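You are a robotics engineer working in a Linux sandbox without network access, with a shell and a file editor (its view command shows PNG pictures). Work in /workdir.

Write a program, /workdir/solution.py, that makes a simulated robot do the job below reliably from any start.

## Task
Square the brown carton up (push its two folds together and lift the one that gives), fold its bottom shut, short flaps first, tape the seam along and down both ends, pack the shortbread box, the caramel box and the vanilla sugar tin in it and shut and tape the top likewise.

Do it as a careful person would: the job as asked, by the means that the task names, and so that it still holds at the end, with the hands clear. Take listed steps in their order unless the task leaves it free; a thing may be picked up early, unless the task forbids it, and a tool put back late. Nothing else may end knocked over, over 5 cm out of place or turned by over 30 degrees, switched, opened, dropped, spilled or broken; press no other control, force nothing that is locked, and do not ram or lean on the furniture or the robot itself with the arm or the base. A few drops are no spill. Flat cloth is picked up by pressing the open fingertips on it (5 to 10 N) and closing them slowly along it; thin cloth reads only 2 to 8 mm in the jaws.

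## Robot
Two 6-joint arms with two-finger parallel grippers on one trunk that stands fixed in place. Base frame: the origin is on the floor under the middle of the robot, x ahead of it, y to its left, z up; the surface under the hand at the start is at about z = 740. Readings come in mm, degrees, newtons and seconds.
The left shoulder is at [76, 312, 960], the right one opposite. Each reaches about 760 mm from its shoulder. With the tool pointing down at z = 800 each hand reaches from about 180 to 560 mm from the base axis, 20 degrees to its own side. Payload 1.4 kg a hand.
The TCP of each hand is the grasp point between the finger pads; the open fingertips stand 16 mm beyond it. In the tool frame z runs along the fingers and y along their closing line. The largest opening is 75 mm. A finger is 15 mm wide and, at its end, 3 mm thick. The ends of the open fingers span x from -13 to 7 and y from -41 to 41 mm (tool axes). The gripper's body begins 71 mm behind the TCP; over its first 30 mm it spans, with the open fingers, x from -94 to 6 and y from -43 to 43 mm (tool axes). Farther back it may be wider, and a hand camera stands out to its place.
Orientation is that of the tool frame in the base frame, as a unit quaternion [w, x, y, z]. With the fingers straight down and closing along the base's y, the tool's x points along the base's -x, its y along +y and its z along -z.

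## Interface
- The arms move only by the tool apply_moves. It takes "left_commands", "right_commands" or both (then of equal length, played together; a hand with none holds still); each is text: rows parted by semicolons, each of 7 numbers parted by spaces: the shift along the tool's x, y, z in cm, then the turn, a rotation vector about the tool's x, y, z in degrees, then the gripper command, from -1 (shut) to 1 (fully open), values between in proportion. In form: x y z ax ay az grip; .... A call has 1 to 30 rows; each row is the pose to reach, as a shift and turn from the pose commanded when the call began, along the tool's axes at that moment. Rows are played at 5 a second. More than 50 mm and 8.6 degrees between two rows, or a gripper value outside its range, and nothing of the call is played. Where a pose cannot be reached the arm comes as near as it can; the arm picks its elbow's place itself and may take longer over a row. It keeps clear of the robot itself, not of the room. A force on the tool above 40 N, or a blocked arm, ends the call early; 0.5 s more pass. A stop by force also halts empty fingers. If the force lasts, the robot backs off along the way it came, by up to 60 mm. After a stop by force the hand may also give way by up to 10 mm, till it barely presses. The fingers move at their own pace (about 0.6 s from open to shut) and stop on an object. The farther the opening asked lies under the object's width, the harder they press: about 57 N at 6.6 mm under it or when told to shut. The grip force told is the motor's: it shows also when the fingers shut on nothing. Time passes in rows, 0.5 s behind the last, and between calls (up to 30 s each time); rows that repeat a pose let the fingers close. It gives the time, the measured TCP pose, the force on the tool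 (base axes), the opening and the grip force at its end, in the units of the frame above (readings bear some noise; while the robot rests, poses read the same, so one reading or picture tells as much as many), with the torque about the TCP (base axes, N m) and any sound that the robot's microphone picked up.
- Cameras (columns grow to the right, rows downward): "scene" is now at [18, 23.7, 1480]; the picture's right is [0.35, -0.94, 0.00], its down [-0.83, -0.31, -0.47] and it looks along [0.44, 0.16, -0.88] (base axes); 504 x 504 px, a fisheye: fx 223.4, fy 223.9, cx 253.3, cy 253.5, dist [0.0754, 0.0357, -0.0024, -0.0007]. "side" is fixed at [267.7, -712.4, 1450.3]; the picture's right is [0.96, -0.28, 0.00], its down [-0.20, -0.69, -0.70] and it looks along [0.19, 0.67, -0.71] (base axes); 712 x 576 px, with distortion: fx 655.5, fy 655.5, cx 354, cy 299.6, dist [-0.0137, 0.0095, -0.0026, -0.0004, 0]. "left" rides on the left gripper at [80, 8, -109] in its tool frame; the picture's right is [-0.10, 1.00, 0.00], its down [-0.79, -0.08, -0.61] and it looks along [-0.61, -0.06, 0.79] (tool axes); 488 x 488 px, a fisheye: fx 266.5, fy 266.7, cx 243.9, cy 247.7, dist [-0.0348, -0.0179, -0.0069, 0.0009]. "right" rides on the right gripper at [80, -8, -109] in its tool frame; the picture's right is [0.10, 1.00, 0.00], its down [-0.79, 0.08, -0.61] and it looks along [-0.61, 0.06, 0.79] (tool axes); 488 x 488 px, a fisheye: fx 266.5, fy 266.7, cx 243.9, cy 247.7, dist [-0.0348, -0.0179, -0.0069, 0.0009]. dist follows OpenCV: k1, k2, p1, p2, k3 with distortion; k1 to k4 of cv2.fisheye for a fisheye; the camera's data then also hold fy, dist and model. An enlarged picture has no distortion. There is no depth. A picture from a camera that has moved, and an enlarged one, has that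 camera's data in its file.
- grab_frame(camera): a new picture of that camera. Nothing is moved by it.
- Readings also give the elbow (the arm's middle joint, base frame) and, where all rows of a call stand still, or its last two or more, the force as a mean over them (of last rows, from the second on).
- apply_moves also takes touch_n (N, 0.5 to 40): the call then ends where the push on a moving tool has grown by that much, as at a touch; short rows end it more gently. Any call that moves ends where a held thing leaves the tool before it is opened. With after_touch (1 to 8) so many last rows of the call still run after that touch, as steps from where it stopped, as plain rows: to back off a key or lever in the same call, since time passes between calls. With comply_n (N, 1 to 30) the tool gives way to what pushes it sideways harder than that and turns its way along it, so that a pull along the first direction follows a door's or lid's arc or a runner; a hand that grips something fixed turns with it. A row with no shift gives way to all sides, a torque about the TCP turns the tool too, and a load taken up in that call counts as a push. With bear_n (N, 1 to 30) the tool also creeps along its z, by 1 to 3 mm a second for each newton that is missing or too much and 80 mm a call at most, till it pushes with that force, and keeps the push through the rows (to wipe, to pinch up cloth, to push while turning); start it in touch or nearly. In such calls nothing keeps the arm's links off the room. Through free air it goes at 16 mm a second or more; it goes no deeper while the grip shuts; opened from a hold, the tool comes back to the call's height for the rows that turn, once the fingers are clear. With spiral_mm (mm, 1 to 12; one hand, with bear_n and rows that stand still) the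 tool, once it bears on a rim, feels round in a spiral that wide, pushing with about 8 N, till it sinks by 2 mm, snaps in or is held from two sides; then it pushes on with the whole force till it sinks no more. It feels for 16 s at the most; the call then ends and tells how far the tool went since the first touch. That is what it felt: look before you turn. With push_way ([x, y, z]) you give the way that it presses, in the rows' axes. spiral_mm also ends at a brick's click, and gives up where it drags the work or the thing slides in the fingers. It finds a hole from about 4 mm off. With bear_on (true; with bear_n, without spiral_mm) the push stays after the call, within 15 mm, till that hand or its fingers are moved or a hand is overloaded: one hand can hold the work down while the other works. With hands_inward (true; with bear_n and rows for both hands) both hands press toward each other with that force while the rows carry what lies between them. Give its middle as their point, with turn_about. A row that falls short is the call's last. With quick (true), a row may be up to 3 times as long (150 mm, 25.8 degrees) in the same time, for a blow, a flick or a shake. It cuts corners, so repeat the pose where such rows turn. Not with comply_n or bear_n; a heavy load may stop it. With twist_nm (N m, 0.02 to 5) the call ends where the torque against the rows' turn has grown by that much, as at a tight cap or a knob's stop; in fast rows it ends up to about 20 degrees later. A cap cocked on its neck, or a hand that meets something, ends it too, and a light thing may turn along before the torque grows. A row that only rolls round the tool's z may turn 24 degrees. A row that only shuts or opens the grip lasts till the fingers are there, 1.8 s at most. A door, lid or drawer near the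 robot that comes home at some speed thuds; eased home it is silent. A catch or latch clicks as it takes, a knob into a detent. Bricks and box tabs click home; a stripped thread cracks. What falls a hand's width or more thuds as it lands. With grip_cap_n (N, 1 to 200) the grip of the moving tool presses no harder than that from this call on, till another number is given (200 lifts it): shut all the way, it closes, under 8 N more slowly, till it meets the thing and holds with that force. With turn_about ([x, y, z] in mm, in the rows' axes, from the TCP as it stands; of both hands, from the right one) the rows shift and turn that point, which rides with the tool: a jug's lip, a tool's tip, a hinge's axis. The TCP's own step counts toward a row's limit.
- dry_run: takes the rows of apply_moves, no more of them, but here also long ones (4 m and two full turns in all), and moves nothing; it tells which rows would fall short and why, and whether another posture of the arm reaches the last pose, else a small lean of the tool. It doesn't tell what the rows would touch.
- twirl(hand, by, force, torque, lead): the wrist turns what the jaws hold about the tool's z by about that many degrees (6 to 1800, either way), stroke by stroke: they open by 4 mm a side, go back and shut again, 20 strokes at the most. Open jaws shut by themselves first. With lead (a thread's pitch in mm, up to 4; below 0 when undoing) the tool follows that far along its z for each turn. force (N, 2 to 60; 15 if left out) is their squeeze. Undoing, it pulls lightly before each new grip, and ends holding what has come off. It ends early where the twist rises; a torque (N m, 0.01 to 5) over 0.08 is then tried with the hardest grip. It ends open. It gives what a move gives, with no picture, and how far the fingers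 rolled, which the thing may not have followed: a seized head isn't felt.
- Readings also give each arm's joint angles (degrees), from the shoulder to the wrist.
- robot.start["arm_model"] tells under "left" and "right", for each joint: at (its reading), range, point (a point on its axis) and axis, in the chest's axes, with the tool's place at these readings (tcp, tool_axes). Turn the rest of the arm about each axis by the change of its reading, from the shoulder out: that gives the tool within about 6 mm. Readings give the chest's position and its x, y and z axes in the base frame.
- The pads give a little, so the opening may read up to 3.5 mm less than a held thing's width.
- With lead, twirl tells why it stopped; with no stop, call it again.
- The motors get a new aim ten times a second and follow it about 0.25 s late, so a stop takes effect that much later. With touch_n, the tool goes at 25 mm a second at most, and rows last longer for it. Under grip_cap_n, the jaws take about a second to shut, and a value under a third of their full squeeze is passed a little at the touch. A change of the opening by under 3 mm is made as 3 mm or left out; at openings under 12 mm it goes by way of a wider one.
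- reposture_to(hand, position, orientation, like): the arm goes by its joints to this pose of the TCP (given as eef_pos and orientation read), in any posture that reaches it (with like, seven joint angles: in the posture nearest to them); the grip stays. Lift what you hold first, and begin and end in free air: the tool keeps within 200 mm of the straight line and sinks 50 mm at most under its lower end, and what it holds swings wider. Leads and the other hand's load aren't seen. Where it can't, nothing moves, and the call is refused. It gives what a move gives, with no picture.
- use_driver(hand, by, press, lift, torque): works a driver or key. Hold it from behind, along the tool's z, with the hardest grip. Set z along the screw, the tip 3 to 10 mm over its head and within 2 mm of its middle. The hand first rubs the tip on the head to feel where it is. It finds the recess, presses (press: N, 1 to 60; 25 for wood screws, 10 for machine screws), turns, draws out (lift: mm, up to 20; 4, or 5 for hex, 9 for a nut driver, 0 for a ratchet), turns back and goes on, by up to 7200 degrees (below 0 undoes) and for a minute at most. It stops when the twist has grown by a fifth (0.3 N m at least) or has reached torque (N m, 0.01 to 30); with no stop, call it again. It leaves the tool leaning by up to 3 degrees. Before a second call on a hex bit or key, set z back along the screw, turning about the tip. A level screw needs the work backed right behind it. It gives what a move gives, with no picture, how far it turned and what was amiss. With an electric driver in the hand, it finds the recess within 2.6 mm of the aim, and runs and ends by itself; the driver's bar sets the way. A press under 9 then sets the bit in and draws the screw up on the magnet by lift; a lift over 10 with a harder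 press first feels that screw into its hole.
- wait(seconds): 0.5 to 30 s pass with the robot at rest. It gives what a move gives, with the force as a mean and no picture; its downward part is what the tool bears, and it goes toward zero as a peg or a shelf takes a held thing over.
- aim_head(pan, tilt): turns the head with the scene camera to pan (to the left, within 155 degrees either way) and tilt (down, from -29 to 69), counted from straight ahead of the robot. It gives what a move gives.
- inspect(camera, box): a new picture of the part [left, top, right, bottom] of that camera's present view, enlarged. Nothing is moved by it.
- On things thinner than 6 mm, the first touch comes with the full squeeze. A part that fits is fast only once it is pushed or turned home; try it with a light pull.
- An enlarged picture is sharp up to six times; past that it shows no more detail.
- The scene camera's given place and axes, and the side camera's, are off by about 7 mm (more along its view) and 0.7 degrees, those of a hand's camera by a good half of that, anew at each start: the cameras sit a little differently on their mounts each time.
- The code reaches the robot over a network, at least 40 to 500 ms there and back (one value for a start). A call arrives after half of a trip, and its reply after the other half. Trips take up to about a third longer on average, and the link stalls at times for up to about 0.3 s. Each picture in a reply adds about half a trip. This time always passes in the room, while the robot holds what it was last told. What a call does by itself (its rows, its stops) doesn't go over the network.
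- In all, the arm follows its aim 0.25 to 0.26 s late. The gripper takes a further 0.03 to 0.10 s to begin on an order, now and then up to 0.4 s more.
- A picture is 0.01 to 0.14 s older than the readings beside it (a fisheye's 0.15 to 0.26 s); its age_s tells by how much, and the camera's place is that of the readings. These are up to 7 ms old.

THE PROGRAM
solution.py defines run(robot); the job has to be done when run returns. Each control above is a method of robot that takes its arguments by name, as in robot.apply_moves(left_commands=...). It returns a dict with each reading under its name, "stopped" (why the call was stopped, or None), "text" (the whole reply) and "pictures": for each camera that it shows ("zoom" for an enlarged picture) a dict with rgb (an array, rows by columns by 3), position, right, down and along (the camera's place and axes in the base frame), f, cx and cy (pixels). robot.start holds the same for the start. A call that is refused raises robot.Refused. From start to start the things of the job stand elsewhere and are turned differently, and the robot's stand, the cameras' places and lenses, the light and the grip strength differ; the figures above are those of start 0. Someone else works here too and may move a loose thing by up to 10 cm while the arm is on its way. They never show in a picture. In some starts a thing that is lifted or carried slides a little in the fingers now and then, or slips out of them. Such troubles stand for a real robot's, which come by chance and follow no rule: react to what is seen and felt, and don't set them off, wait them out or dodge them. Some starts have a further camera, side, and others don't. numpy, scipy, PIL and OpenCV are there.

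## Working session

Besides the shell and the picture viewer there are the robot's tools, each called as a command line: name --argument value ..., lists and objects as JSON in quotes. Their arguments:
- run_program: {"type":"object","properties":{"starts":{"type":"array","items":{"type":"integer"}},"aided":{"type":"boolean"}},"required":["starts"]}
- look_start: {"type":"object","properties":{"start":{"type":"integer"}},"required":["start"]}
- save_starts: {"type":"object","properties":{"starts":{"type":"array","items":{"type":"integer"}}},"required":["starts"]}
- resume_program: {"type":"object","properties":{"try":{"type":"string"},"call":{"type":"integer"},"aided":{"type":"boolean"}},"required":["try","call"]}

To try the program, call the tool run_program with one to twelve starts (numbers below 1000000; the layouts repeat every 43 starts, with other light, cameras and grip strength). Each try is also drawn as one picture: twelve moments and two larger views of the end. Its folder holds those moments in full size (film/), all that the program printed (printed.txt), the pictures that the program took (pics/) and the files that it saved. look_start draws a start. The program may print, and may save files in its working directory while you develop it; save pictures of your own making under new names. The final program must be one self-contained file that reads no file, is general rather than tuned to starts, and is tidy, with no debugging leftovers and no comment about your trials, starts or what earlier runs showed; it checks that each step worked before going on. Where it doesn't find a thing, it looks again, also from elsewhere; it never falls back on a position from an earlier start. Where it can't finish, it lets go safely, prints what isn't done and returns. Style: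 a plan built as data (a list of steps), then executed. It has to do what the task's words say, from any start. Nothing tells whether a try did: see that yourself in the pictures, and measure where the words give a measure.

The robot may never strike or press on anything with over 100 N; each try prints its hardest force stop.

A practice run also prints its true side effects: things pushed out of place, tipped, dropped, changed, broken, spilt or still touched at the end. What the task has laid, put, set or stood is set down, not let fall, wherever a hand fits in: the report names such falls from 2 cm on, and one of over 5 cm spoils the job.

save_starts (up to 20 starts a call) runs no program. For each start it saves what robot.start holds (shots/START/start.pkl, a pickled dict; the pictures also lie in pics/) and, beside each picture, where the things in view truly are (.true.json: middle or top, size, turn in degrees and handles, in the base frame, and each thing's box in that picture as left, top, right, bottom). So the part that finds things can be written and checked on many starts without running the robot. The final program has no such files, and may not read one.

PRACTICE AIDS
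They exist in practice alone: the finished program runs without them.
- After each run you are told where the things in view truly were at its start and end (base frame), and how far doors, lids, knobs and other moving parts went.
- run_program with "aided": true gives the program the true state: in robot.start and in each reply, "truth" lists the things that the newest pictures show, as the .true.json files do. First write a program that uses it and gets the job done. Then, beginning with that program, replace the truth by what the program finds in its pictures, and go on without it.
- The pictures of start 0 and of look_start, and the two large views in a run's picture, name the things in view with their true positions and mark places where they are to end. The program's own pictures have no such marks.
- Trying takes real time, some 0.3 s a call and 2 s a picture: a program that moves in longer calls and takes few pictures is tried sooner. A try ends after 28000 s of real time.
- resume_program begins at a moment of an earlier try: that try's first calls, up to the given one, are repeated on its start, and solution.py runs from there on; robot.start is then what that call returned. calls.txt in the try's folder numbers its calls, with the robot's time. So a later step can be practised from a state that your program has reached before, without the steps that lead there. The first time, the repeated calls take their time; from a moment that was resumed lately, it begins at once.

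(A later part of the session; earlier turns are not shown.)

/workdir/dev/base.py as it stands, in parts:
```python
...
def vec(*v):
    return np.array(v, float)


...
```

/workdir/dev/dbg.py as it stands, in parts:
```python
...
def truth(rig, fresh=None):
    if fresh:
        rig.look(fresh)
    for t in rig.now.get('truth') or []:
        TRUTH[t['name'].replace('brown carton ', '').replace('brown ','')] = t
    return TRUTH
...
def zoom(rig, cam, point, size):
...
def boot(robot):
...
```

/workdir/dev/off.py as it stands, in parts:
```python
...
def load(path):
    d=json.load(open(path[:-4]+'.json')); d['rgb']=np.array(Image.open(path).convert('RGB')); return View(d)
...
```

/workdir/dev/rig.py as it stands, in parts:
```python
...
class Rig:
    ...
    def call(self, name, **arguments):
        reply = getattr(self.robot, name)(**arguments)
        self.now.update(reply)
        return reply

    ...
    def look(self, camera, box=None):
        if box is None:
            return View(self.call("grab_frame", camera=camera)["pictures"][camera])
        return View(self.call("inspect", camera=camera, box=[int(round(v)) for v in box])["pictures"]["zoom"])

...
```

resume_program --try "014_start0" --call 19 --aided true

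```text
start 0: the program ran to its end; ended at 113 s after 35 calls; force stops 0; side effects: parcel right is still touched; picture: runs/015_start0/film.png
truly, at the start (base frame, mm): brown carton middle [430.0, -99.0, 742.0], turned -92.0 degrees; shortbread box middle [607.0, 149.0, 769.0], turned 58.0 degrees; brown carton inside top [385.0, -97.0, 818.0], turned -92.0 degrees; caramel box middle [517.0, 203.0, 766.0], turned 62.0 degrees; vanilla sugar tin middle [431.0, 266.0, 768.0], turned 66.0 degrees; brown carton front bottom flap middle [341.0, -95.0, 742.0], turned to 0.0 degrees (shut 90.0, open 0.0); brown carton left bottom flap middle [346.0, -60.0, 748.0], turned to 0.0 degrees (shut 90.0, open 0.0); brown carton back bottom flap middle [334.0, -245.0, 751.0], turned to 0.0 degrees (shut 90.0, open 0.0); brown carton left wall middle [431.0, -64.0, 748.0], turned to 2.0 degrees (shut 90.0, open 0.0); brown carton right bottom flap middle [337.0, -280.0, 744.0], turned to -0.0 degrees (shut 90.0, open 0.0); brown carton back wall middle [423.0, -249.0, 751.0], turned to 178.0 degrees (shut 90.0, open 0.0); brown carton right wall middle [421.0, -284.0, 744.0], turned to 2.0 degrees (shut 90.0, open 0.0); brown carton left top flap middle [516.0, -67.0, 748.0], turned to 0.0 degrees (shut 90.0, open 0.0); brown carton front top flap middle [518.0, -103.0, 742.0], turned to 0.0 degrees (shut 90.0, open 0.0); brown carton back top flap middle [512.0, -252.0, 751.0], turned to 0.0 degrees (shut 90.0, open 0.0); brown carton right top flap middle [506.0, -287.0, 744.0], turned to -0.0 degrees (shut 90.0, open 0.0)
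truly, at the end (base frame, mm): brown carton middle [427.0, -41.0, 742.0], turned -96.0 degrees; shortbread box middle [609.0, 153.0, 769.0], turned 57.0 degrees; brown carton inside top [383.0, -36.0, 818.0], turned -96.0 degrees; caramel box middle [517.0, 203.0, 766.0], turned 62.0 degrees; vanilla sugar tin middle [431.0, 266.0, 768.0], turned 66.0 degrees; brown carton right wall middle [414.0, -158.0, 818.0], turned to 86.0 degrees (shut 90.0, open 0.0); brown carton right top flap middle [498.0, -167.0, 818.0], turned to -0.0 degrees (shut 90.0, open 0.0); brown carton right bottom flap middle [329.0, -148.0, 818.0], turned to -0.0 degrees (shut 90.0, open 0.0); brown carton left wall middle [439.0, 65.0, 819.0], turned to 86.0 degrees (shut 90.0, open 0.0); brown carton back wall middle [426.0, -52.0, 895.0], turned to 94.0 degrees (shut 90.0, open 0.0); brown carton left bottom flap middle [355.0, 74.0, 819.0], turned to 0.0 degrees (shut 90.0, open 0.0); brown carton back top flap middle [514.0, -62.0, 895.0], turned to -0.2 degrees (shut 90.0, open 0.0); brown carton left top flap middle [523.0, 54.0, 819.0], turned to 1.2 degrees (shut 90.0, open 0.0); brown carton back bottom flap middle [337.0, -42.0, 895.0], turned to 0.0 degrees (shut 90.0, open 0.0); sweets board middle [517.0, 203.0, 744.0], turned 62.0 degrees; brown carton front top flap middle [515.0, -52.0, 742.0], turned to 0.1 degrees (shut 90.0, open 0.0)
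truly, parts that move: brown carton front bottom flap turns from 90 (shut) to 0 (open) degrees: 0 at the start, 0 to 0.1 on the way, 0.1 at the end; brown carton left bottom flap turns from 90 (shut) to 0 (open) degrees: 0 at the start, 0 to 0 on the way, 0 at the end; brown carton back bottom flap turns from 90 (shut) to 0 (open) degrees: 0 at the start, 0 to 0 on the way, 0 at the end; brown carton left wall turns from 90 (shut) to 0 (open) degrees: 2 at the start, 2 to 130.9 on the way, 86 at the end; brown carton right bottom flap turns from 90 (shut) to 0 (open) degrees: -0 at the start, -0 to -0 on the way, -0 at the end; brown carton back wall turns from 90 (shut) to 0 (open) degrees: 178 at the start, 49.1 to 178 on the way, 94 at the end; brown carton right wall turns from 90 (shut) to 0 (open) degrees: 2 at the start, 2 to 130.9 on the way, 86 at the end; brown carton left top flap turns from 90 (shut) to 0 (open) degrees: 0 at the start, 0 to 2.9 on the way, 1.2 at the end
in      R(-2 -207 86) d(-2 -2 -2) F(1 -1 -0) o49.7 <> c(-1 1 2) y-93 t0 lw=37 
55      R(-2 -173 112) d(-0 -7 -4) F(1 -2 0) o49.7 <> c(-1 -0 2) y-93 t0 lw=52 
70      R(-0 -141 131) d(1 -8 -0) F(-0 -4 3) o50.4 <> c(-1 -0 2) y-93 t0 lw=66 
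85      R(1 -107 142) d(2 -8 8) F(1 -4 3) o51.7 <> c(-1 -0 2) y-93 t0 lw=82 
92      R(1 -85 144) d(2 -0 13) F(1 -2 4) dr(2 -1 -0) o50.6 <> c(-1 -0 3) y-93 t1 lw=92 
 <left off> c(-1 -0 2) y-93 t0 lw=91 
ck held 27
120     R(1 -15 120) d(3 -0 8) F(-1 -1 1) o49.7 <> c(-1 4 2) y-93 t0 lw=123 
[98.1, 82.7, 73.3, 61.1, 61.0, 61.0]
 <again> c(-1 56 2) y-93 t0 lw=64 
120     R(-2 -12 142) d(-0 3 29) F(-1 -2 9) dr(3 -1 -0) o50.6 <> c(0 82 2) y-93 t0 lt=3 lw=88 
[79.1, 69.8, 61.0, 61.0, 61.0, 61.0]
 <again> c(-1 82 2) y-94 t0 lt=2 lw=61 
140     R(4 44 105) d(7 19 26) F(0 2 4) dr(6 -2 -0) o49.9 <> c(-1 59 2) y-95 t0 lt=1 lw=131 
[98.5, 87.4, 77.3, 73.8, 73.8, 73.8]
 <again> c(-5 58 2) y-96 t0 lt=1 lw=86
```

```bash
cd /workdir/dev; ls -la; cat parts.txt; cat mk.sh; cat base.py
```

```text
total 56
drwxr-xr-x 2 agent agent 4096 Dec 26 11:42 .
drwxr-xr-x 8 agent agent 4096 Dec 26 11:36 ..
-rw-r--r-- 1 agent agent 7688 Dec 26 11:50 base.py
-rw-r--r-- 1 agent agent 3896 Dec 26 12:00 dbg.py
-rw-r--r-- 1 agent agent 1372 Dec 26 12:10 e.py
-rw-r--r-- 1 agent agent 1070 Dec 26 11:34 kin.py
-rwxr-xr-x 1 agent agent  492 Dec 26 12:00 mk.sh
-rw-r--r-- 1 agent agent 1533 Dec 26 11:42 off.py
-rwxr-xr-x 1 agent agent  155 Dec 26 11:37 pr.sh
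-rw-r--r-- 1 agent agent 4082 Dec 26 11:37 rig.py
-rwxr-xr-x 1 agent agent 1231 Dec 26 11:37 sheet.py
-rw-r--r-- 1 agent agent  838 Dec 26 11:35 t1.py
-rw-r--r-- 1 agent agent  701 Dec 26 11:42 t2.py
#!/bin/bash
# usage: mk.sh exp.py [run checkpoint] -> builds ../solution.py from the parts
cd /workdir/dev
cat base.py rig.py $(cat parts.txt 2>/dev/null) dbg.py > ../solution.py
if [ -n "$2" ]; then d=$(ls -d /workdir/runs/$(printf %03d $2)_*); f=$(find $d -name ck_$3.txt | head -1); echo "RESUME = $(cat $f)" >> ../solution.py; echo "try $(basename $d) call $(grep -o "^{'calls':[0-9]*" $f | cut -d: -f2)"; fi
cat $1 >> ../solution.py && python3 -m py_compile ../solution.py && echo built
import math

import cv2
import numpy as np
from scipy import ndimage, optimize
from scipy.spatial.transform import Rotation

X, Y, Z = np.eye(3)
HANDS = ("left", "right")
SIGN = {"left": 1.0, "right": -1.0}


# ---------------------------------------------------------------- geometry

def vec(*v):
    return np.array(v, float)


def unit(v):
    v = np.asarray(v, float)
    return v / np.linalg.norm(v)


def turn(axis, degrees):
    return Rotation.from_rotvec(unit(axis) * math.radians(degrees)).as_matrix()


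def rotvec(matrix):
    return np.degrees(Rotation.from_matrix(matrix).as_rotvec())


def from_rotvec(v):
    return Rotation.from_rotvec(np.radians(v)).as_matrix()


def wrap(degrees, period=360.0):
    return (degrees + period / 2) % period - period / 2


def aim(z, x):
    """Tool axes with the fingers along z and the camera's side towards x."""
    z = unit(z)
    x = unit(np.asarray(x, float) - z * np.dot(x, z))
    return np.column_stack([x, np.cross(z, x), z])


DOWN = aim(-Z, -X)


class Pose:
    """A rigid frame: origin p (mm) and axes R (columns)."""

    def __init__(self, p=(0, 0, 0), R=np.eye(3)):
        self.p, self.R = np.array(p, float), np.array(R, float)

    def __mul__(self, other):
        return Pose(self.p + self.R @ other.p, self.R @ other.R)

    def inv(self):
        return Pose(-self.R.T @ self.p, self.R.T)

    def at(self, *point):
        return np.asarray(point[0] if len(point) == 1 else point, float) @ self.R.T + self.p

    def local(self, point):
        return (np.asarray(point, float) - self.p) @ self.R

    def moved(self, shift):
        return Pose(self.p + shift, self.R)

    def along(self, *shift):
        return Pose(self.at(*shift), self.R)

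    def turned(self, axis, degrees, about=None):
        about = self.p if about is None else np.asarray(about, float)
        R = turn(axis, degrees)
        return Pose(about + R @ (self.p - about), R @ self.R)

    def blend(self, other, t):
        return Pose(self.p + t * (other.p - self.p), from_rotvec(t * rotvec(other.R @ self.R.T)) @ self.R)

    def gap(self, other):
        return np.linalg.norm(other.p - self.p), np.linalg.norm(rotvec(other.R @ self.R.T))

    @property
    def yaw(self):
        return math.degrees(math.atan2(self.R[1, 0], self.R[0, 0]))

    def __repr__(self):
        return "[%.1f %.1f %.1f | x %.2f %.2f %.2f | z %.2f %.2f %.2f]" % (*self.p, *self.R[:, 0], *self.R[:, 2])


def flat_pose(x, y, z, yaw):
    return Pose((x, y, z), turn(Z, yaw))


# ---------------------------------------------------------------- arm model

UPPER_ARM, FOREARM, WRIST, HAND, TCP_OFFSET = 264.0, (245.0, 60.0), 74.0, 166.3, 44.0
TIP = 16.0
STIFFNESS = vec(80, 80, 80, 10, 10, 10)
JOINT_RANGE = np.array([[-148, 173], [-88, 118], [2, 175], [-88, 88], [2, 178], [-118, 118]], float)


def arm_base(hand):
    return vec(60.0, 300.0 * SIGN[hand], 960.0)


def joints_for(hand, pose):
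    """The six joint angles that give a tool pose, or None when it is too far."""
    x, z = pose.R[:, 0], pose.R[:, 2]
    wrist = pose.p - TCP_OFFSET * x - HAND * z - arm_base(hand)
    heading = math.atan2(wrist[1], wrist[0])
    out = vec(math.cos(heading), math.sin(heading), 0)
    side = np.cross(Z, out)
    pitch = math.atan2(-z[2], z @ out)
    r = wrist @ out - WRIST * math.cos(pitch) - 20.0
    h = wrist[2] + WRIST * math.sin(pitch)
    lower = math.hypot(*FOREARM)
    cosine = (r * r + h * h - UPPER_ARM ** 2 - lower ** 2) / (2 * UPPER_ARM * lower)
    if abs(cosine) > 1:
        return None
    bend = math.acos(cosine)
    q2 = math.atan2(r, h) - math.atan2(lower * math.sin(bend), UPPER_ARM + lower * cosine)
    q3 = bend + math.atan2(FOREARM[1], FOREARM[0])
    q4 = pitch - (q2 + q3 - math.pi / 2)
    q5 = math.asin(np.clip(z @ side, -1, 1))
    level_x = -out * math.sin(pitch) - Z * math.cos(pitch)
    q6 = math.atan2(np.cross(level_x, x) @ z, level_x @ x)
    s = SIGN[hand]
    q = np.degrees([-s * heading, q2, q3, q4, math.pi / 2 + s * q5, -s * q6])
    q[3] = wrap(q[3])
    return q


def arm_frames(hand, q):
    """Shoulder, elbow, the two wrist points and the tool pose at these joint angles."""
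    s = SIGN[hand]
    R = turn(Z, -s * q[0])
    shoulder = arm_base(hand) + R @ vec(20, 0, 0)
    R = R @ turn(Y, q[1])
    elbow = shoulder + R @ vec(0, 0, UPPER_ARM)
    R = R @ turn(Y, q[2] - 90)
    wrist = elbow + R @ vec(FOREARM[0], 0, FOREARM[1])
    R = R @ turn(Y, q[3])
    swivel = wrist + R @ vec(WRIST, 0, 0)
    R = R @ turn(Z, s * (q[4] - 90)) @ turn(X, -s * q[5])
    return shoulder, elbow, wrist, swivel, Pose(swivel + R @ vec(HAND, 0, -TCP_OFFSET), R @ aim(X, -Z))


def jacobian(hand, q, point):
    """Speeds (m) of a point on the tool and its turning, per radian of each joint."""
    tool = arm_frames(hand, q)[4]
    local = tool.local(point)
    columns = []
    for nudge in np.eye(6) * 0.01:
        nudged = arm_frames(hand, q + nudge)[4]
        columns.append([*(nudged.at(local) - point) / 1000 / math.radians(0.01), *rotvec(nudged.R @ tool.R.T) / 0.01])
    return np.array(columns).T


def pressing(hand, pose, force, point=None):
    """The command under which the soft arm rests at a pose while a point of it exerts a force."""
    q = joints_for(hand, pose)
    if q is None:
        return pose
    torque = jacobian(hand, q, pose.at(0, 0, TIP) if point is None else point)[:3].T @ force
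    return arm_frames(hand, np.clip(q + np.degrees(torque / STIFFNESS), *JOINT_RANGE.T))[4]


def margin(hand, pose):
    """Degrees left to the nearest joint limit; below zero the pose is out of reach."""
    q = joints_for(hand, pose)
    if q is None:
        return -90.0
    return min(np.min(q - JOINT_RANGE[:, 0]), np.min(JOINT_RANGE[:, 1] - q), q[2] - 22.0)


# ---------------------------------------------------------------- cameras

class View:
    """A picture with its camera: projects points and casts rays."""

    def __init__(self, data):
        self.rgb = data["rgb"]
        self.pose = Pose(data["position"], np.column_stack([data["right"], data["down"], data["along"]]))
        self.f = vec(data["f"], data.get("fy", data["f"]))
        self.c = vec(data["cx"], data["cy"])
        self.k = np.array(data["dist"], float) if data.get("model") == "fisheye" else None

    def bent(self, angle):
        a2 = angle * angle
        return angle * (1 + a2 * (self.k[0] + a2 * (self.k[1] + a2 * (self.k[2] + a2 * self.k[3]))))

    def project(self, points):
        q = self.pose.local(points)
        if self.k is None:
            return q[..., :2] / np.maximum(q[..., 2:], 1e-6) * self.f + self.c
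        r = np.maximum(np.linalg.norm(q[..., :2], axis=-1, keepdims=True), 1e-9)
        return q[..., :2] / r * self.bent(np.minimum(np.arctan2(r, q[..., 2:]), 1.5)) * self.f + self.c

    def rays(self, pixels):
        d = (np.asarray(pixels, float) - self.c) / self.f
        if self.k is None:
            q = np.concatenate([d, np.ones(d.shape[:-1] + (1,))], -1)
            q /= np.linalg.norm(q, axis=-1, keepdims=True)
        else:
            r = np.maximum(np.linalg.norm(d, axis=-1, keepdims=True), 1e-9)
            table = np.linspace(0, 1.5, 300)
            angle = np.interp(r, self.bent(table), table)
            q = np.concatenate([d / r * np.sin(angle), np.cos(angle)], -1)
        return q @ self.pose.R.T

    def on_level(self, pixels, z):
        d = self.rays(pixels)
        return self.pose.p + d * ((z - self.pose.p[2]) / d[..., 2:])

    def sample(self, points, image=None):
        uv = self.project(points).astype(np.float32)
        image = self.rgb if image is None else image
        return cv2.remap(image, uv[..., 0], uv[..., 1], cv2.INTER_LINEAR)cat: parts.txt: No such file or directory
```

```bash
cd /workdir/dev; cat rig.py dbg.py; cat e.py; cat sheet.py off.py
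```

```text
# ---------------------------------------------------------------- motion

class Trouble(Exception):
    """A step did not work out."""


def other(hand):
    return "left" if hand == "right" else "right"


class Rig:
    """The robot, moved by poses in the base frame."""

    def __init__(self, robot):
        self.robot = robot
        self.now = dict(robot.start)
        self.sent = {h: self.pose(h) for h in HANDS}
        self.jaw = {h: min(1.0, self.opening(h) / 37.5 - 1) for h in HANDS}

    def call(self, name, **arguments):
        reply = getattr(self.robot, name)(**arguments)
        self.now.update(reply)
        return reply

    def pose(self, hand):
        w, x, y, z = self.now[hand + "_orientation"]
        return Pose(self.now[hand + "_eef_pos"], Rotation.from_quat([x, y, z, w]).as_matrix())

    def force(self, hand):
        return np.array(self.now[hand + "_contact_force"], float)

    def opening(self, hand):
        return self.now[hand + "_opening"]

    def joints(self, hand):
        return np.delete(np.array(self.now[hand + "_joint angles"], float), 2)

    def look(self, camera, box=None):
        if box is None:
            return View(self.call("grab_frame", camera=camera)["pictures"][camera])
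        return View(self.call("inspect", camera=camera, box=[int(round(v)) for v in box])["pictures"]["zoom"])

    def play(self, rows, **options):
        """Plays equally long lists of poses, one for each hand. Tells why it stopped early."""
        count = len(next(iter(rows.values())))
        for first in range(0, count, 30):
            commands = {}
            for hand, poses in rows.items():
                back = self.sent[hand].inv()
                steps = [back * pose for pose in poses[first:first + 30]]
                commands[hand + "_commands"] = "; ".join(
                    "%.3f %.3f %.3f %.3f %.3f %.3f %.3f" % (*(s.p / 10), *rotvec(s.R), self.jaw[hand]) for s in steps)
            stopped = self.call("apply_moves", **commands, **options)["stopped"]
            for hand, poses in rows.items():
                self.sent[hand] = self.pose(hand) if stopped else poses[first:first + 30][-1]
            if stopped:
                return stopped
        return None

    def move(self, step=25.0, swing=6.0, hold=0, left=None, right=None, **options):
        """Straight lines through way points; the hands reach their n-th points together."""
        ways = {h: w if isinstance(w, list) else [w] for h, w in (("left", left), ("right", right)) if w is not None}
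        rows = {h: [] for h in ways}
        at = {h: self.sent[h] for h in ways}
        for i in range(max(map(len, ways.values()))):
            goal = {h: w[min(i, len(w) - 1)] for h, w in ways.items()}
            gaps = np.array([at[h].gap(goal[h]) for h in ways])
            n = max(1, math.ceil(np.max(gaps / (step, swing)) - 1e-6))
            for h in ways:
                rows[h] += [at[h].blend(goal[h], (k + 1) / n) for k in range(n)]
            at = goal
        return self.play({h: r + r[-1:] * hold for h, r in rows.items()}, **options)

    def go(self, hand, way, **options):
        return self.move(**{hand: way}, **options)

    def grip(self, width, *hands, rows=3, **options):
        for hand in hands:
            self.jaw[hand] = float(np.clip(width / 37.5 - 1, -1, 1))
        return self.play({h: [self.sent[h]] * rows for h in hands}, **options)

    def swing_to(self, **goals):
        """Moves by the joints, which keeps every row within reach."""
        rows = {}
        ends = {h: (joints_for(h, self.sent[h]), joints_for(h, g)) for h, g in goals.items()}
        n = max(2, *(math.ceil(np.abs(b - a).max() / 4.0) for a, b in ends.values()))
        while True:
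            rows = {h: [arm_frames(h, a + (b - a) * k / n)[4] for k in range(n + 1)] for h, (a, b) in ends.items()}
            gaps = np.array([p.gap(q) for r in rows.values() for p, q in zip(r, r[1:])])
            if np.all(gaps.max(0) < (40.0, 8.0)):
                return self.play({h: r[1:] for h, r in rows.items()})
            n += 1


np.set_printoptions(precision=1, suppress=True, linewidth=200)
TRUTH = {}
def truth(rig, fresh=None):
    if fresh:
        rig.look(fresh)
    for t in rig.now.get('truth') or []:
        TRUTH[t['name'].replace('brown carton ', '').replace('brown ','')] = t
    return TRUTH
def fm(v,n=0): return '('+' '.join('%.*f'%(n,x) for x in v)+')'
FRAME=[Pose()]
def show(rig, tag='', hands=HANDS, st=False):
    s = '%-7s' % (tag,)
    F=FRAME[0]
    for h in hands:
        p = rig.pose(h)
        s += ' %s%s d%s F%s' % (h[0].upper(), fm(F.local(p.at(0,0,16))), fm((p.p - rig.sent[h].p)@F.R), fm(rig.force(h)@F.R))
        r=rotvec(p.R @ rig.sent[h].R.T)
        if np.abs(r).max()>1.5: s+=' dr'+fm(r@F.R)
        if 0.3<rig.opening(h)<74: s+=' o%.1f'%rig.opening(h)
    if rig.now.get('stopped'): s += ' STOP:' + str(rig.now['stopped'])[15:75]
    for l in rig.now['text'].split('\n'):
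        if 'sound' in l or 'heard' in l: s += ' '+l
    print(s, end='' if st else '\n')
    if st: state(rig,'',keys=st)
def zoom(rig, cam, point, size):
    if cam == 'side': v = View(rig.cams[cam])
    elif cam == 'scene':
        key=tuple(np.round(rig.now['head pan, tilt']))
        if key not in HEADS: HEADS[key]=rig.look(cam)
        v=HEADS[key]
    else: v = rig.look(cam)
    uv = v.project(np.array(point, float))
    r = size / 2 * v.f[0] / np.linalg.norm(np.array(point) - v.pose.p)
    H, W = v.rgb.shape[:2]
    a = W / H
    return rig.look(cam, [max(0, uv[0] - r * a), max(0, uv[1] - r), min(W, uv[0] + r * a), min(H, uv[1] + r)])
def state(rig, tag='', cam=None, keys=True):
    TRUTH.clear()
    T = truth(rig, cam)
    s = ' <%s> ' % tag
    if 'carton' in T: s += 'c%s y%.0f t%s ' % (fm(FRAME[0].local(T['carton']['centre'])), T['carton']['yaw'], T['carton']['tilt'])
    for k in sorted(T, key=lambda k: k.split()[::-1]):
        if 'now' in T[k]:
            n=''.join(w[0] for w in k.split()[:2])
            if (keys is True and (abs(T[k]['now'])>1 and n not in('bw','rw') or n=='lw')) or (keys is not True and n in keys):
                s += '%s=%.0f ' % (n, T[k]['now'])
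    print(s)
def carton_truth(T):
    """front wall's middle; x along the tube, y to the left"""
    c = T['carton']
    return flat_pose(c['centre'][0], c['centre'][1], 740, wrap(c['yaw'] + 90, 180))
HEADS={}
def jt(rig,h):
    q=rig.joints(h); dq=joints_for(h,rig.sent[h])-q
    w=np.r_[rig.force(h),rig.now[h+'_wrist_torque']]
    print('    ',h,'dq',fm(dq,1),'tau',fm(-jacobian(h,q,rig.pose(h).p).T@w,2))
def enc(o):
    if isinstance(o, Pose): return 'Pose(%r,%r)' % (o.p.tolist(), o.R.tolist())
    if isinstance(o, np.ndarray): return 'np.array(%r)' % (o.tolist(),)
    if isinstance(o, dict): return '{' + ','.join('%s:%s' % (enc(k), enc(v)) for k, v in o.items()) + '}'
    if isinstance(o, list): return '[' + ','.join(map(enc, o)) + ']'
    if isinstance(o, tuple): return '(' + ''.join(enc(v) + ',' for v in o) + ')'
    if isinstance(o, (np.floating, np.integer, np.bool_)): return repr(o.item())
    if o is None or isinstance(o, (int, float, str, bool)): return repr(o)
    return 'None'
CALLS=[0]
_call=Rig.call
def _counted(self,name,**a):
    r=_call(self,name,**a); CALLS[0]+=1; return r
Rig.call=_counted
def ck(rig, name, W=None):
    cams={k:{a:(b if a!='rgb' else None) for a,b in v.items()} for k,v in rig.cams.items()}
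    with open('ck_%s.txt' % name, 'w') as f:
        f.write(enc(dict(calls=CALLS[0], sent=rig.sent, jaw=rig.jaw, frame=FRAME[0], cams=cams, W=W)))
    print('ck', name, CALLS[0])
def boot(robot):
    rig = Rig(robot); W = {}
    if 'RESUME' in globals():
        CALLS[0]=RESUME['calls']; rig.sent=RESUME['sent']; rig.jaw=RESUME['jaw']; FRAME[0]=RESUME['frame']; rig.cams=RESUME['cams']; W=RESUME['W'] or {}
        if 'side' in rig.cams: rig.cams['side']['rgb']=np.zeros((576,712,3),np.uint8)
    else:
        rig.cams = robot.start['pictures']
    return rig, W
def run(robot):
    rig,W=boot(robot); C=FRAME[0]; zl,zr=W['zl'],W['zr']; e=C.R[:,1]
    def tip(y, z, lean, x=0):
        R = C.R @ turn(X, lean) @ DOWN
        return Pose(C.at(x, y, z) - 16 * R[:, 2], R)
    rig.look('scene')
    rig.grip(50,'right',rows=1)
    def cr(a,dy=0,dz=0,f=0,v=0):
        # corner between the tips
        y=-111-150*math.cos(math.radians(a)); z=zr+150*math.sin(math.radians(a))+5
        return pressing('right',tip(y+23+dy,z-10+dz,25),f*e-v*Z)
    rig.go('right',[cr(39,-40,50),cr(39,-25,0),cr(39)],step=10); show(rig,'in',['right'],st=True)
    for a,f,v in ((55,2,1),(70,2,2),(85,1.5,4),(92,1,5)):
        rig.go('right',cr(a,f=f,v=v),step=8); show(rig,'%d'%a,['right'],st=True)
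    rig.go('left',[tip(135,40,-35),tip(260,160,-35)]); state(rig,'left off')
    ck(rig,'held',W)
    for amax,t in ((120,0),(120,15),(140,0)):
        rig.go('right',[cr(a,f=1,v=4) for a in range(100,amax+1,10)],step=8); show(rig,'%d'%amax,['right'],st=True)
        if t: rig.call('wait',seconds=t)
        # let the top go, the outer finger follows the wall back
        out=[]
        for a in (110,100,90,80,70,60):
            rig.go('right',cr(a,dz=14),step=8); out.append(truth(rig)['left wall']['now'])
        print(out)
        rig.go('right',[cr(a,f=1,v=3) for a in (70,80,90)],step=8); state(rig,'again')
    zoom(rig,'scene',C.at(0,-70,50),480)
#!/usr/bin/env python3
"""sheet.py [run|last] [first] [count] [cols] [width] : contact sheet of a run's pictures -> /tmp/a.png ; prints printed.txt with -p"""
import sys,glob,os
from PIL import Image, ImageDraw
a=sys.argv[1:]
run=sorted(glob.glob('/workdir/runs/*'),key=lambda p:int(os.path.basename(p).split('_')[0]))[-1] if not a or a[0]=='last' else glob.glob('/workdir/runs/%03d_*'%int(a[0]))[0]
files=[f for f in sorted(glob.glob(run+'/pics/*.png')) if not os.path.basename(f).startswith('000_')]
sel=a[1] if len(a)>1 else ':'
if ':' in sel:
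    lo,hi=sel.split(':'); files=files[int(lo) if lo else None:int(hi) if hi else None]
else:
    files=[f for n in sel.split(',') for f in files if int(os.path.basename(f).split('_')[0])==int(n)]
cols=int(a[2]) if len(a)>2 else 3
w=int(a[3]) if len(a)>3 else 520
ims=[Image.open(f).convert('RGB') for f in files]
h=max(int(w*i.height/i.width) for i in ims)
W=Image.new('RGB',(w*min(cols,len(ims)),h*((len(ims)+cols-1)//cols)))
for k,(f,i) in enumerate(zip(files,ims)):
    i=i.resize((w,int(w*i.height/i.width)),Image.LANCZOS); ImageDraw.Draw(i).text((3,3),os.path.basename(f),fill=(255,255,0))
    W.paste(i,(w*(k%cols),h*(k//cols)))
W.save('/tmp/a.png'); print(run,len(ims),W.size)
import json,glob,os,sys
from base import *
from PIL import Image, ImageDraw
np.set_printoptions(precision=1,suppress=True,linewidth=200)
def rundir(n): return glob.glob('/workdir/runs/%03d_*'%n)[0]
def load(path):
    d=json.load(open(path[:-4]+'.json')); d['rgb']=np.array(Image.open(path).convert('RGB')); return View(d)
def pic(n,k,cam='*'): return load(glob.glob(rundir(n)+'/pics/%03d_%s.png'%(k,cam))[0])
def rect(v,frame,xs,ys,scale=2,grid=20):
    """rectify on frame's xy plane; image right=+x, down=+y"""
    gx,gy=np.meshgrid(np.arange(xs[0],xs[1],1/scale),np.arange(ys[0],ys[1],1/scale))
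    im=Image.fromarray(v.sample(frame.at(np.stack([gx,gy,0*gx],-1))))
    d=ImageDraw.Draw(im,'RGBA')
    if grid:
        for x in range(int(math.ceil(xs[0]/grid))*grid,int(xs[1]),grid):
            d.line([((x-xs[0])*scale,0),((x-xs[0])*scale,im.height)],fill=(0,255,255,160 if x==0 else 60)); d.text(((x-xs[0])*scale+2,0),str(x),fill=(255,255,0))
        for y in range(int(math.ceil(ys[0]/grid))*grid,int(ys[1]),grid):
            d.line([(0,(y-ys[0])*scale),(im.width,(y-ys[0])*scale)],fill=(0,255,255,160 if y==0 else 60)); d.text((0,(y-ys[0])*scale+1),str(y),fill=(255,255,0))
    return im
def sheet(ims,cols=3,out='/tmp/a.png'):
    ims=[Image.fromarray(i) if isinstance(i,np.ndarray) else i for i in ims]
    w=max(i.width for i in ims); h=max(i.height for i in ims)
    W=Image.new('RGB',(w*min(cols,len(ims)),h*((len(ims)+cols-1)//cols)))
    for k,i in enumerate(ims): W.paste(i,(w*(k%cols),h*(k//cols)))
    W.save(out)
```

View /workdir/start0/pics/000_side.png

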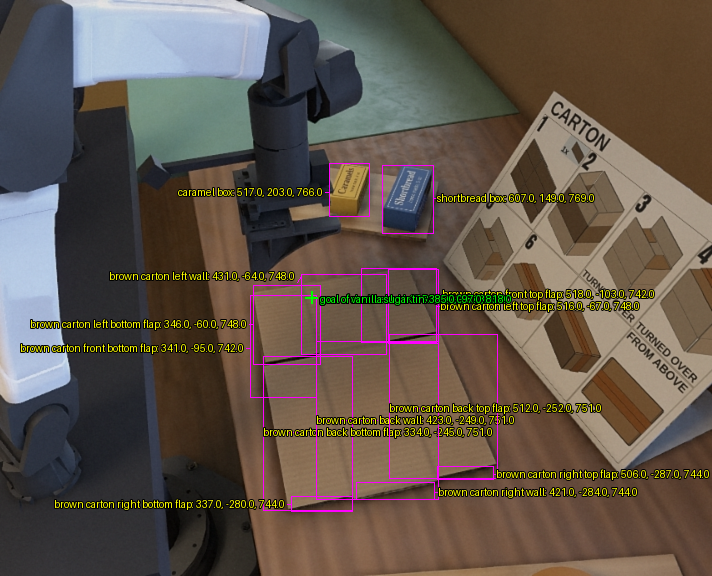

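```bash
cd /workdir; ls runs runs/015_start0 runs/015_start0/pics; python3 - <<'E'
import json,glob
for f in glob.glob('/workdir/shots/0/pics/*scene*.true.json'):
    d=json.load(open(f))
    for t in (d if isinstance(d,list) else d.get('things',d)): print(t)
E
```

```text
runs:
002_start1
003_start1
004_start14
005_start14
006_start1
007_start0
008_start0
009_start0
010_start0
011_start0
012_start0
013_start0
014_start0
015_start0

runs/015_start0:
calls.txt
ck_held.txt
film
film.png
pics
printed.txt
solution.py

runs/015_start0/pics:
026_scene.json
026_scene.png
069_scene.json
069_scene.png
070_zoom.json
070_zoom.png
{'name': 'brown carton', 'centre': [430.0, -99.0, 742.0], 'size': [220.0, 101.0, 4.0], 'yaw': -92.0, 'tilt': 0, 'foot_top_z': [740.0, 743.0]}
{'name': 'shortbread box', 'centre': [607.0, 149.0, 769.0], 'size': [130.0, 55.0, 40.0], 'yaw': 58.0, 'tilt': 0, 'foot_top_z': [749.0, 789.0], 'box': [258, 192, 289, 223]}
{'name': 'brown carton inside', 'top': [385.0, -97.0, 818.0], 'size': [208.0, 138.0], 'yaw': -92.0}
{'name': 'caramel box', 'centre': [517.0, 203.0, 766.0], 'size': [100.0, 50.0, 35.0], 'yaw': 62.0, 'tilt': 0, 'foot_top_z': [749.0, 784.0], 'box': [240, 208, 266, 235]}
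{'name': 'vanilla sugar tin', 'centre': [431.0, 266.0, 768.0], 'size': [85.0, 55.0, 38.0], 'yaw': 66.0, 'tilt': 0, 'foot_top_z': [749.0, 787.0], 'box': [217, 221, 243, 246]}
{'name': 'brown carton front bottom flap', 'centre': [341.0, -95.0, 742.0], 'handles': [[313.0, -58.0, 742.0]], 'moves': 'turns', 'axis': [0.04, 1.0, 0.0], 'pivot': [379.0, -97.0, 742.0], 'now': 0.0, 'shut_open': [90.0, 0.0], 'box': [283, 281, 342, 309]}
{'name': 'brown carton left bottom flap', 'centre': [346.0, -60.0, 748.0], 'handles': [[315.0, -83.0, 749.0]], 'moves': 'turns', 'axis': [-0.04, -1.0, 0.03], 'pivot': [384.0, -62.0, 748.0], 'now': 0.0, 'shut_open': [90.0, 0.0], 'box': [285, 266, 328, 299]}
{'name': 'brown carton back bottom flap', 'centre': [334.0, -245.0, 751.0], 'handles': [[303.0, -279.0, 751.0]], 'moves': 'turns', 'axis': [-0.04, -1.0, 0.0], 'pivot': [372.0, -246.0, 751.0], 'now': 0.0, 'shut_open': [90.0, 0.0], 'box': [324, 279, 385, 323]}
{'name': 'brown carton left wall', 'centre': [431.0, -64.0, 748.0], 'moves': 'turns', 'axis': [-1.0, 0.04, 0.0], 'pivot': [428.0, -139.0, 749.0], 'now': 2.0, 'shut_open': [90.0, 0.0], 'box': [290, 245, 335, 280]}
{'name': 'brown carton right bottom flap', 'centre': [337.0, -280.0, 744.0], 'handles': [[308.0, -255.0, 744.0]], 'moves': 'turns', 'axis': [0.04, 1.0, -0.03], 'pivot': [375.0, -282.0, 744.0], 'now': -0.0, 'shut_open': [90.0, 0.0]}
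{'name': 'brown carton back wall', 'centre': [423.0, -249.0, 751.0], 'moves': 'turns', 'axis': [-1.0, 0.04, 0.0], 'pivot': [418.0, -358.0, 749.0], 'now': 178.0, 'shut_open': [90.0, 0.0], 'box': [329, 257, 389, 303]}
{'name': 'brown carton right wall', 'centre': [421.0, -284.0, 744.0], 'moves': 'turns', 'axis': [-1.0, 0.04, 0.0], 'pivot': [425.0, -209.0, 743.0], 'now': 2.0, 'shut_open': [90.0, 0.0]}
{'name': 'brown carton left top flap', 'centre': [516.0, -67.0, 748.0], 'handles': [[546.0, -69.0, 748.0]], 'moves': 'turns', 'axis': [0.04, 1.0, -0.03], 'pivot': [478.0, -66.0, 748.0], 'now': 0.0, 'shut_open': [90.0, 0.0], 'box': [298, 230, 338, 257]}
{'name': 'brown carton front top flap', 'centre': [518.0, -103.0, 742.0], 'handles': [[548.0, -104.0, 742.0]], 'moves': 'turns', 'axis': [-0.04, -1.0, 0.0], 'pivot': [480.0, -101.0, 742.0], 'now': 0.0, 'shut_open': [90.0, 0.0]}
{'name': 'brown carton back top flap', 'centre': [512.0, -252.0, 751.0], 'handles': [[541.0, -254.0, 751.0]], 'moves': 'turns', 'axis': [0.04, 1.0, 0.0], 'pivot': [474.0, -251.0, 751.0], 'now': 0.0, 'shut_open': [90.0, 0.0], 'box': [336, 250, 389, 276]}
{'name': 'brown carton right top flap', 'centre': [506.0, -287.0, 744.0], 'handles': [[536.0, -289.0, 744.0]], 'moves': 'turns', 'axis': [-0.04, -1.0, 0.03], 'pivot': [468.0, -286.0, 744.0], 'now': -0.0, 'shut_open': [90.0, 0.0]}
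```

```bash
cd /workdir/dev; cat > e.py <<'E'
def run(robot):
    rig,W=boot(robot)
    rig.call('aim_head',pan=-12,tilt=45)
    v=rig.look('scene')
    zoom(rig,'scene',(690,-220,850),420)
    rig.call('aim_head',pan=-45,tilt=58)
    rig.look('scene')
    T=truth(rig)
    for k in T:
        if 'tape' in k: print(T[k])
    g=[T[k] for k in T if 'gun' in k][0]
    zoom(rig,'scene',g['centre'],380)
    zoom(rig,'scene',vec(*g['centre'])+vec(110,-20,0),170)
E
./mk.sh e.py
```

```text
built
```

run_program --starts '[0]' --aided true

```text
start 0: the program crashed; ended at 4 s after 6 calls; force stops 0; side effects: none; picture: runs/016_start0/film.png
truly, at the start (base frame, mm): brown carton middle [430.0, -99.0, 742.0], turned -92.0 degrees; shortbread box middle [607.0, 149.0, 769.0], turned 58.0 degrees; brown carton inside top [385.0, -97.0, 818.0], turned -92.0 degrees; caramel box middle [517.0, 203.0, 766.0], turned 62.0 degrees; vanilla sugar tin middle [431.0, 266.0, 768.0], turned 66.0 degrees; brown carton front bottom flap middle [341.0, -95.0, 742.0], turned to 0.0 degrees (shut 90.0, open 0.0); brown carton left bottom flap middle [346.0, -60.0, 748.0], turned to 0.0 degrees (shut 90.0, open 0.0); brown carton back bottom flap middle [334.0, -245.0, 751.0], turned to 0.0 degrees (shut 90.0, open 0.0); brown carton left wall middle [431.0, -64.0, 748.0], turned to 2.0 degrees (shut 90.0, open 0.0); brown carton right bottom flap middle [337.0, -280.0, 744.0], turned to -0.0 degrees (shut 90.0, open 0.0); brown carton back wall middle [423.0, -249.0, 751.0], turned to 178.0 degrees (shut 90.0, open 0.0); brown carton right wall middle [421.0, -284.0, 744.0], turned to 2.0 degrees (shut 90.0, open 0.0); brown carton left top flap middle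 [516.0, -67.0, 748.0], turned to 0.0 degrees (shut 90.0, open 0.0); brown carton front top flap middle [518.0, -103.0, 742.0], turned to 0.0 degrees (shut 90.0, open 0.0); brown carton back top flap middle [512.0, -252.0, 751.0], turned to 0.0 degrees (shut 90.0, open 0.0); brown carton right top flap middle [506.0, -287.0, 744.0], turned to -0.0 degrees (shut 90.0, open 0.0)
truly, at the end (base frame, mm): brown carton middle [430.0, -99.0, 742.0], turned -92.0 degrees; shortbread box middle [607.0, 149.0, 769.0], turned 58.0 degrees; brown carton inside top [385.0, -97.0, 818.0], turned -92.0 degrees; caramel box middle [517.0, 203.0, 766.0], turned 62.0 degrees; vanilla sugar tin middle [431.0, 266.0, 768.0], turned 66.0 degrees; brown carton front bottom flap middle [341.0, -95.0, 742.0], turned to 0.0 degrees (shut 90.0, open 0.0); brown carton left bottom flap middle [346.0, -60.0, 748.0], turned to 0.0 degrees (shut 90.0, open 0.0); brown carton back bottom flap middle [334.0, -245.0, 751.0], turned to 0.0 degrees (shut 90.0, open 0.0); brown carton left wall middle [431.0, -64.0, 748.0], turned to 2.0 degrees (shut 90.0, open 0.0); brown carton right bottom flap middle [337.0, -280.0, 744.0], turned to -0.0 degrees (shut 90.0, open 0.0); brown carton back wall middle [423.0, -249.0, 751.0], turned to 178.0 degrees (shut 90.0, open 0.0); brown carton right wall middle [421.0, -284.0, 744.0], turned to 2.0 degrees (shut 90.0, open 0.0); brown carton left top flap middle [516.0, -67.0, 748.0], turned to 0.0 degrees (shut 90.0, open 0.0); brown carton front top flap middle [518.0, -103.0, 742.0], turned to 0.0 degrees (shut 90.0, open 0.0); brown carton back top flap middle [512.0, -252.0, 751.0], turned to 0.0 degrees (shut 90.0, open 0.0); brown carton right top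 flap middle [506.0, -287.0, 744.0], turned to -0.0 degrees (shut 90.0, open 0.0)
truly, parts that move: brown carton front bottom flap turns from 90 (shut) to 0 (open) degrees: 0 at the start, 0 to 0 on the way, 0 at the end; brown carton left bottom flap turns from 90 (shut) to 0 (open) degrees: 0 at the start, 0 to 0 on the way, 0 at the end; brown carton back bottom flap turns from 90 (shut) to 0 (open) degrees: 0 at the start, 0 to 0 on the way, 0 at the end; brown carton left wall turns from 90 (shut) to 0 (open) degrees: 2 at the start, 2 to 2 on the way, 2 at the end; brown carton right bottom flap turns from 90 (shut) to 0 (open) degrees: -0 at the start, -0 to -0 on the way, -0 at the end; brown carton back wall turns from 90 (shut) to 0 (open) degrees: 178 at the start, 178 to 178 on the way, 178 at the end; brown carton right wall turns from 90 (shut) to 0 (open) degrees: 2 at the start, 2 to 2 on the way, 2 at the end; brown carton left top flap turns from 90 (shut) to 0 (open) degrees: 0 at the start, 0 to 0 on the way, 0 at the end
Traceback (most recent call last):
  File "solution.py", line 411, in run
    g=[T[k] for k in T if 'gun' in k][0]
      ~~~~~~~~~~~~~~~~~~~~~~~~~~~~~~~^^^
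IndexError: list index out of range
```

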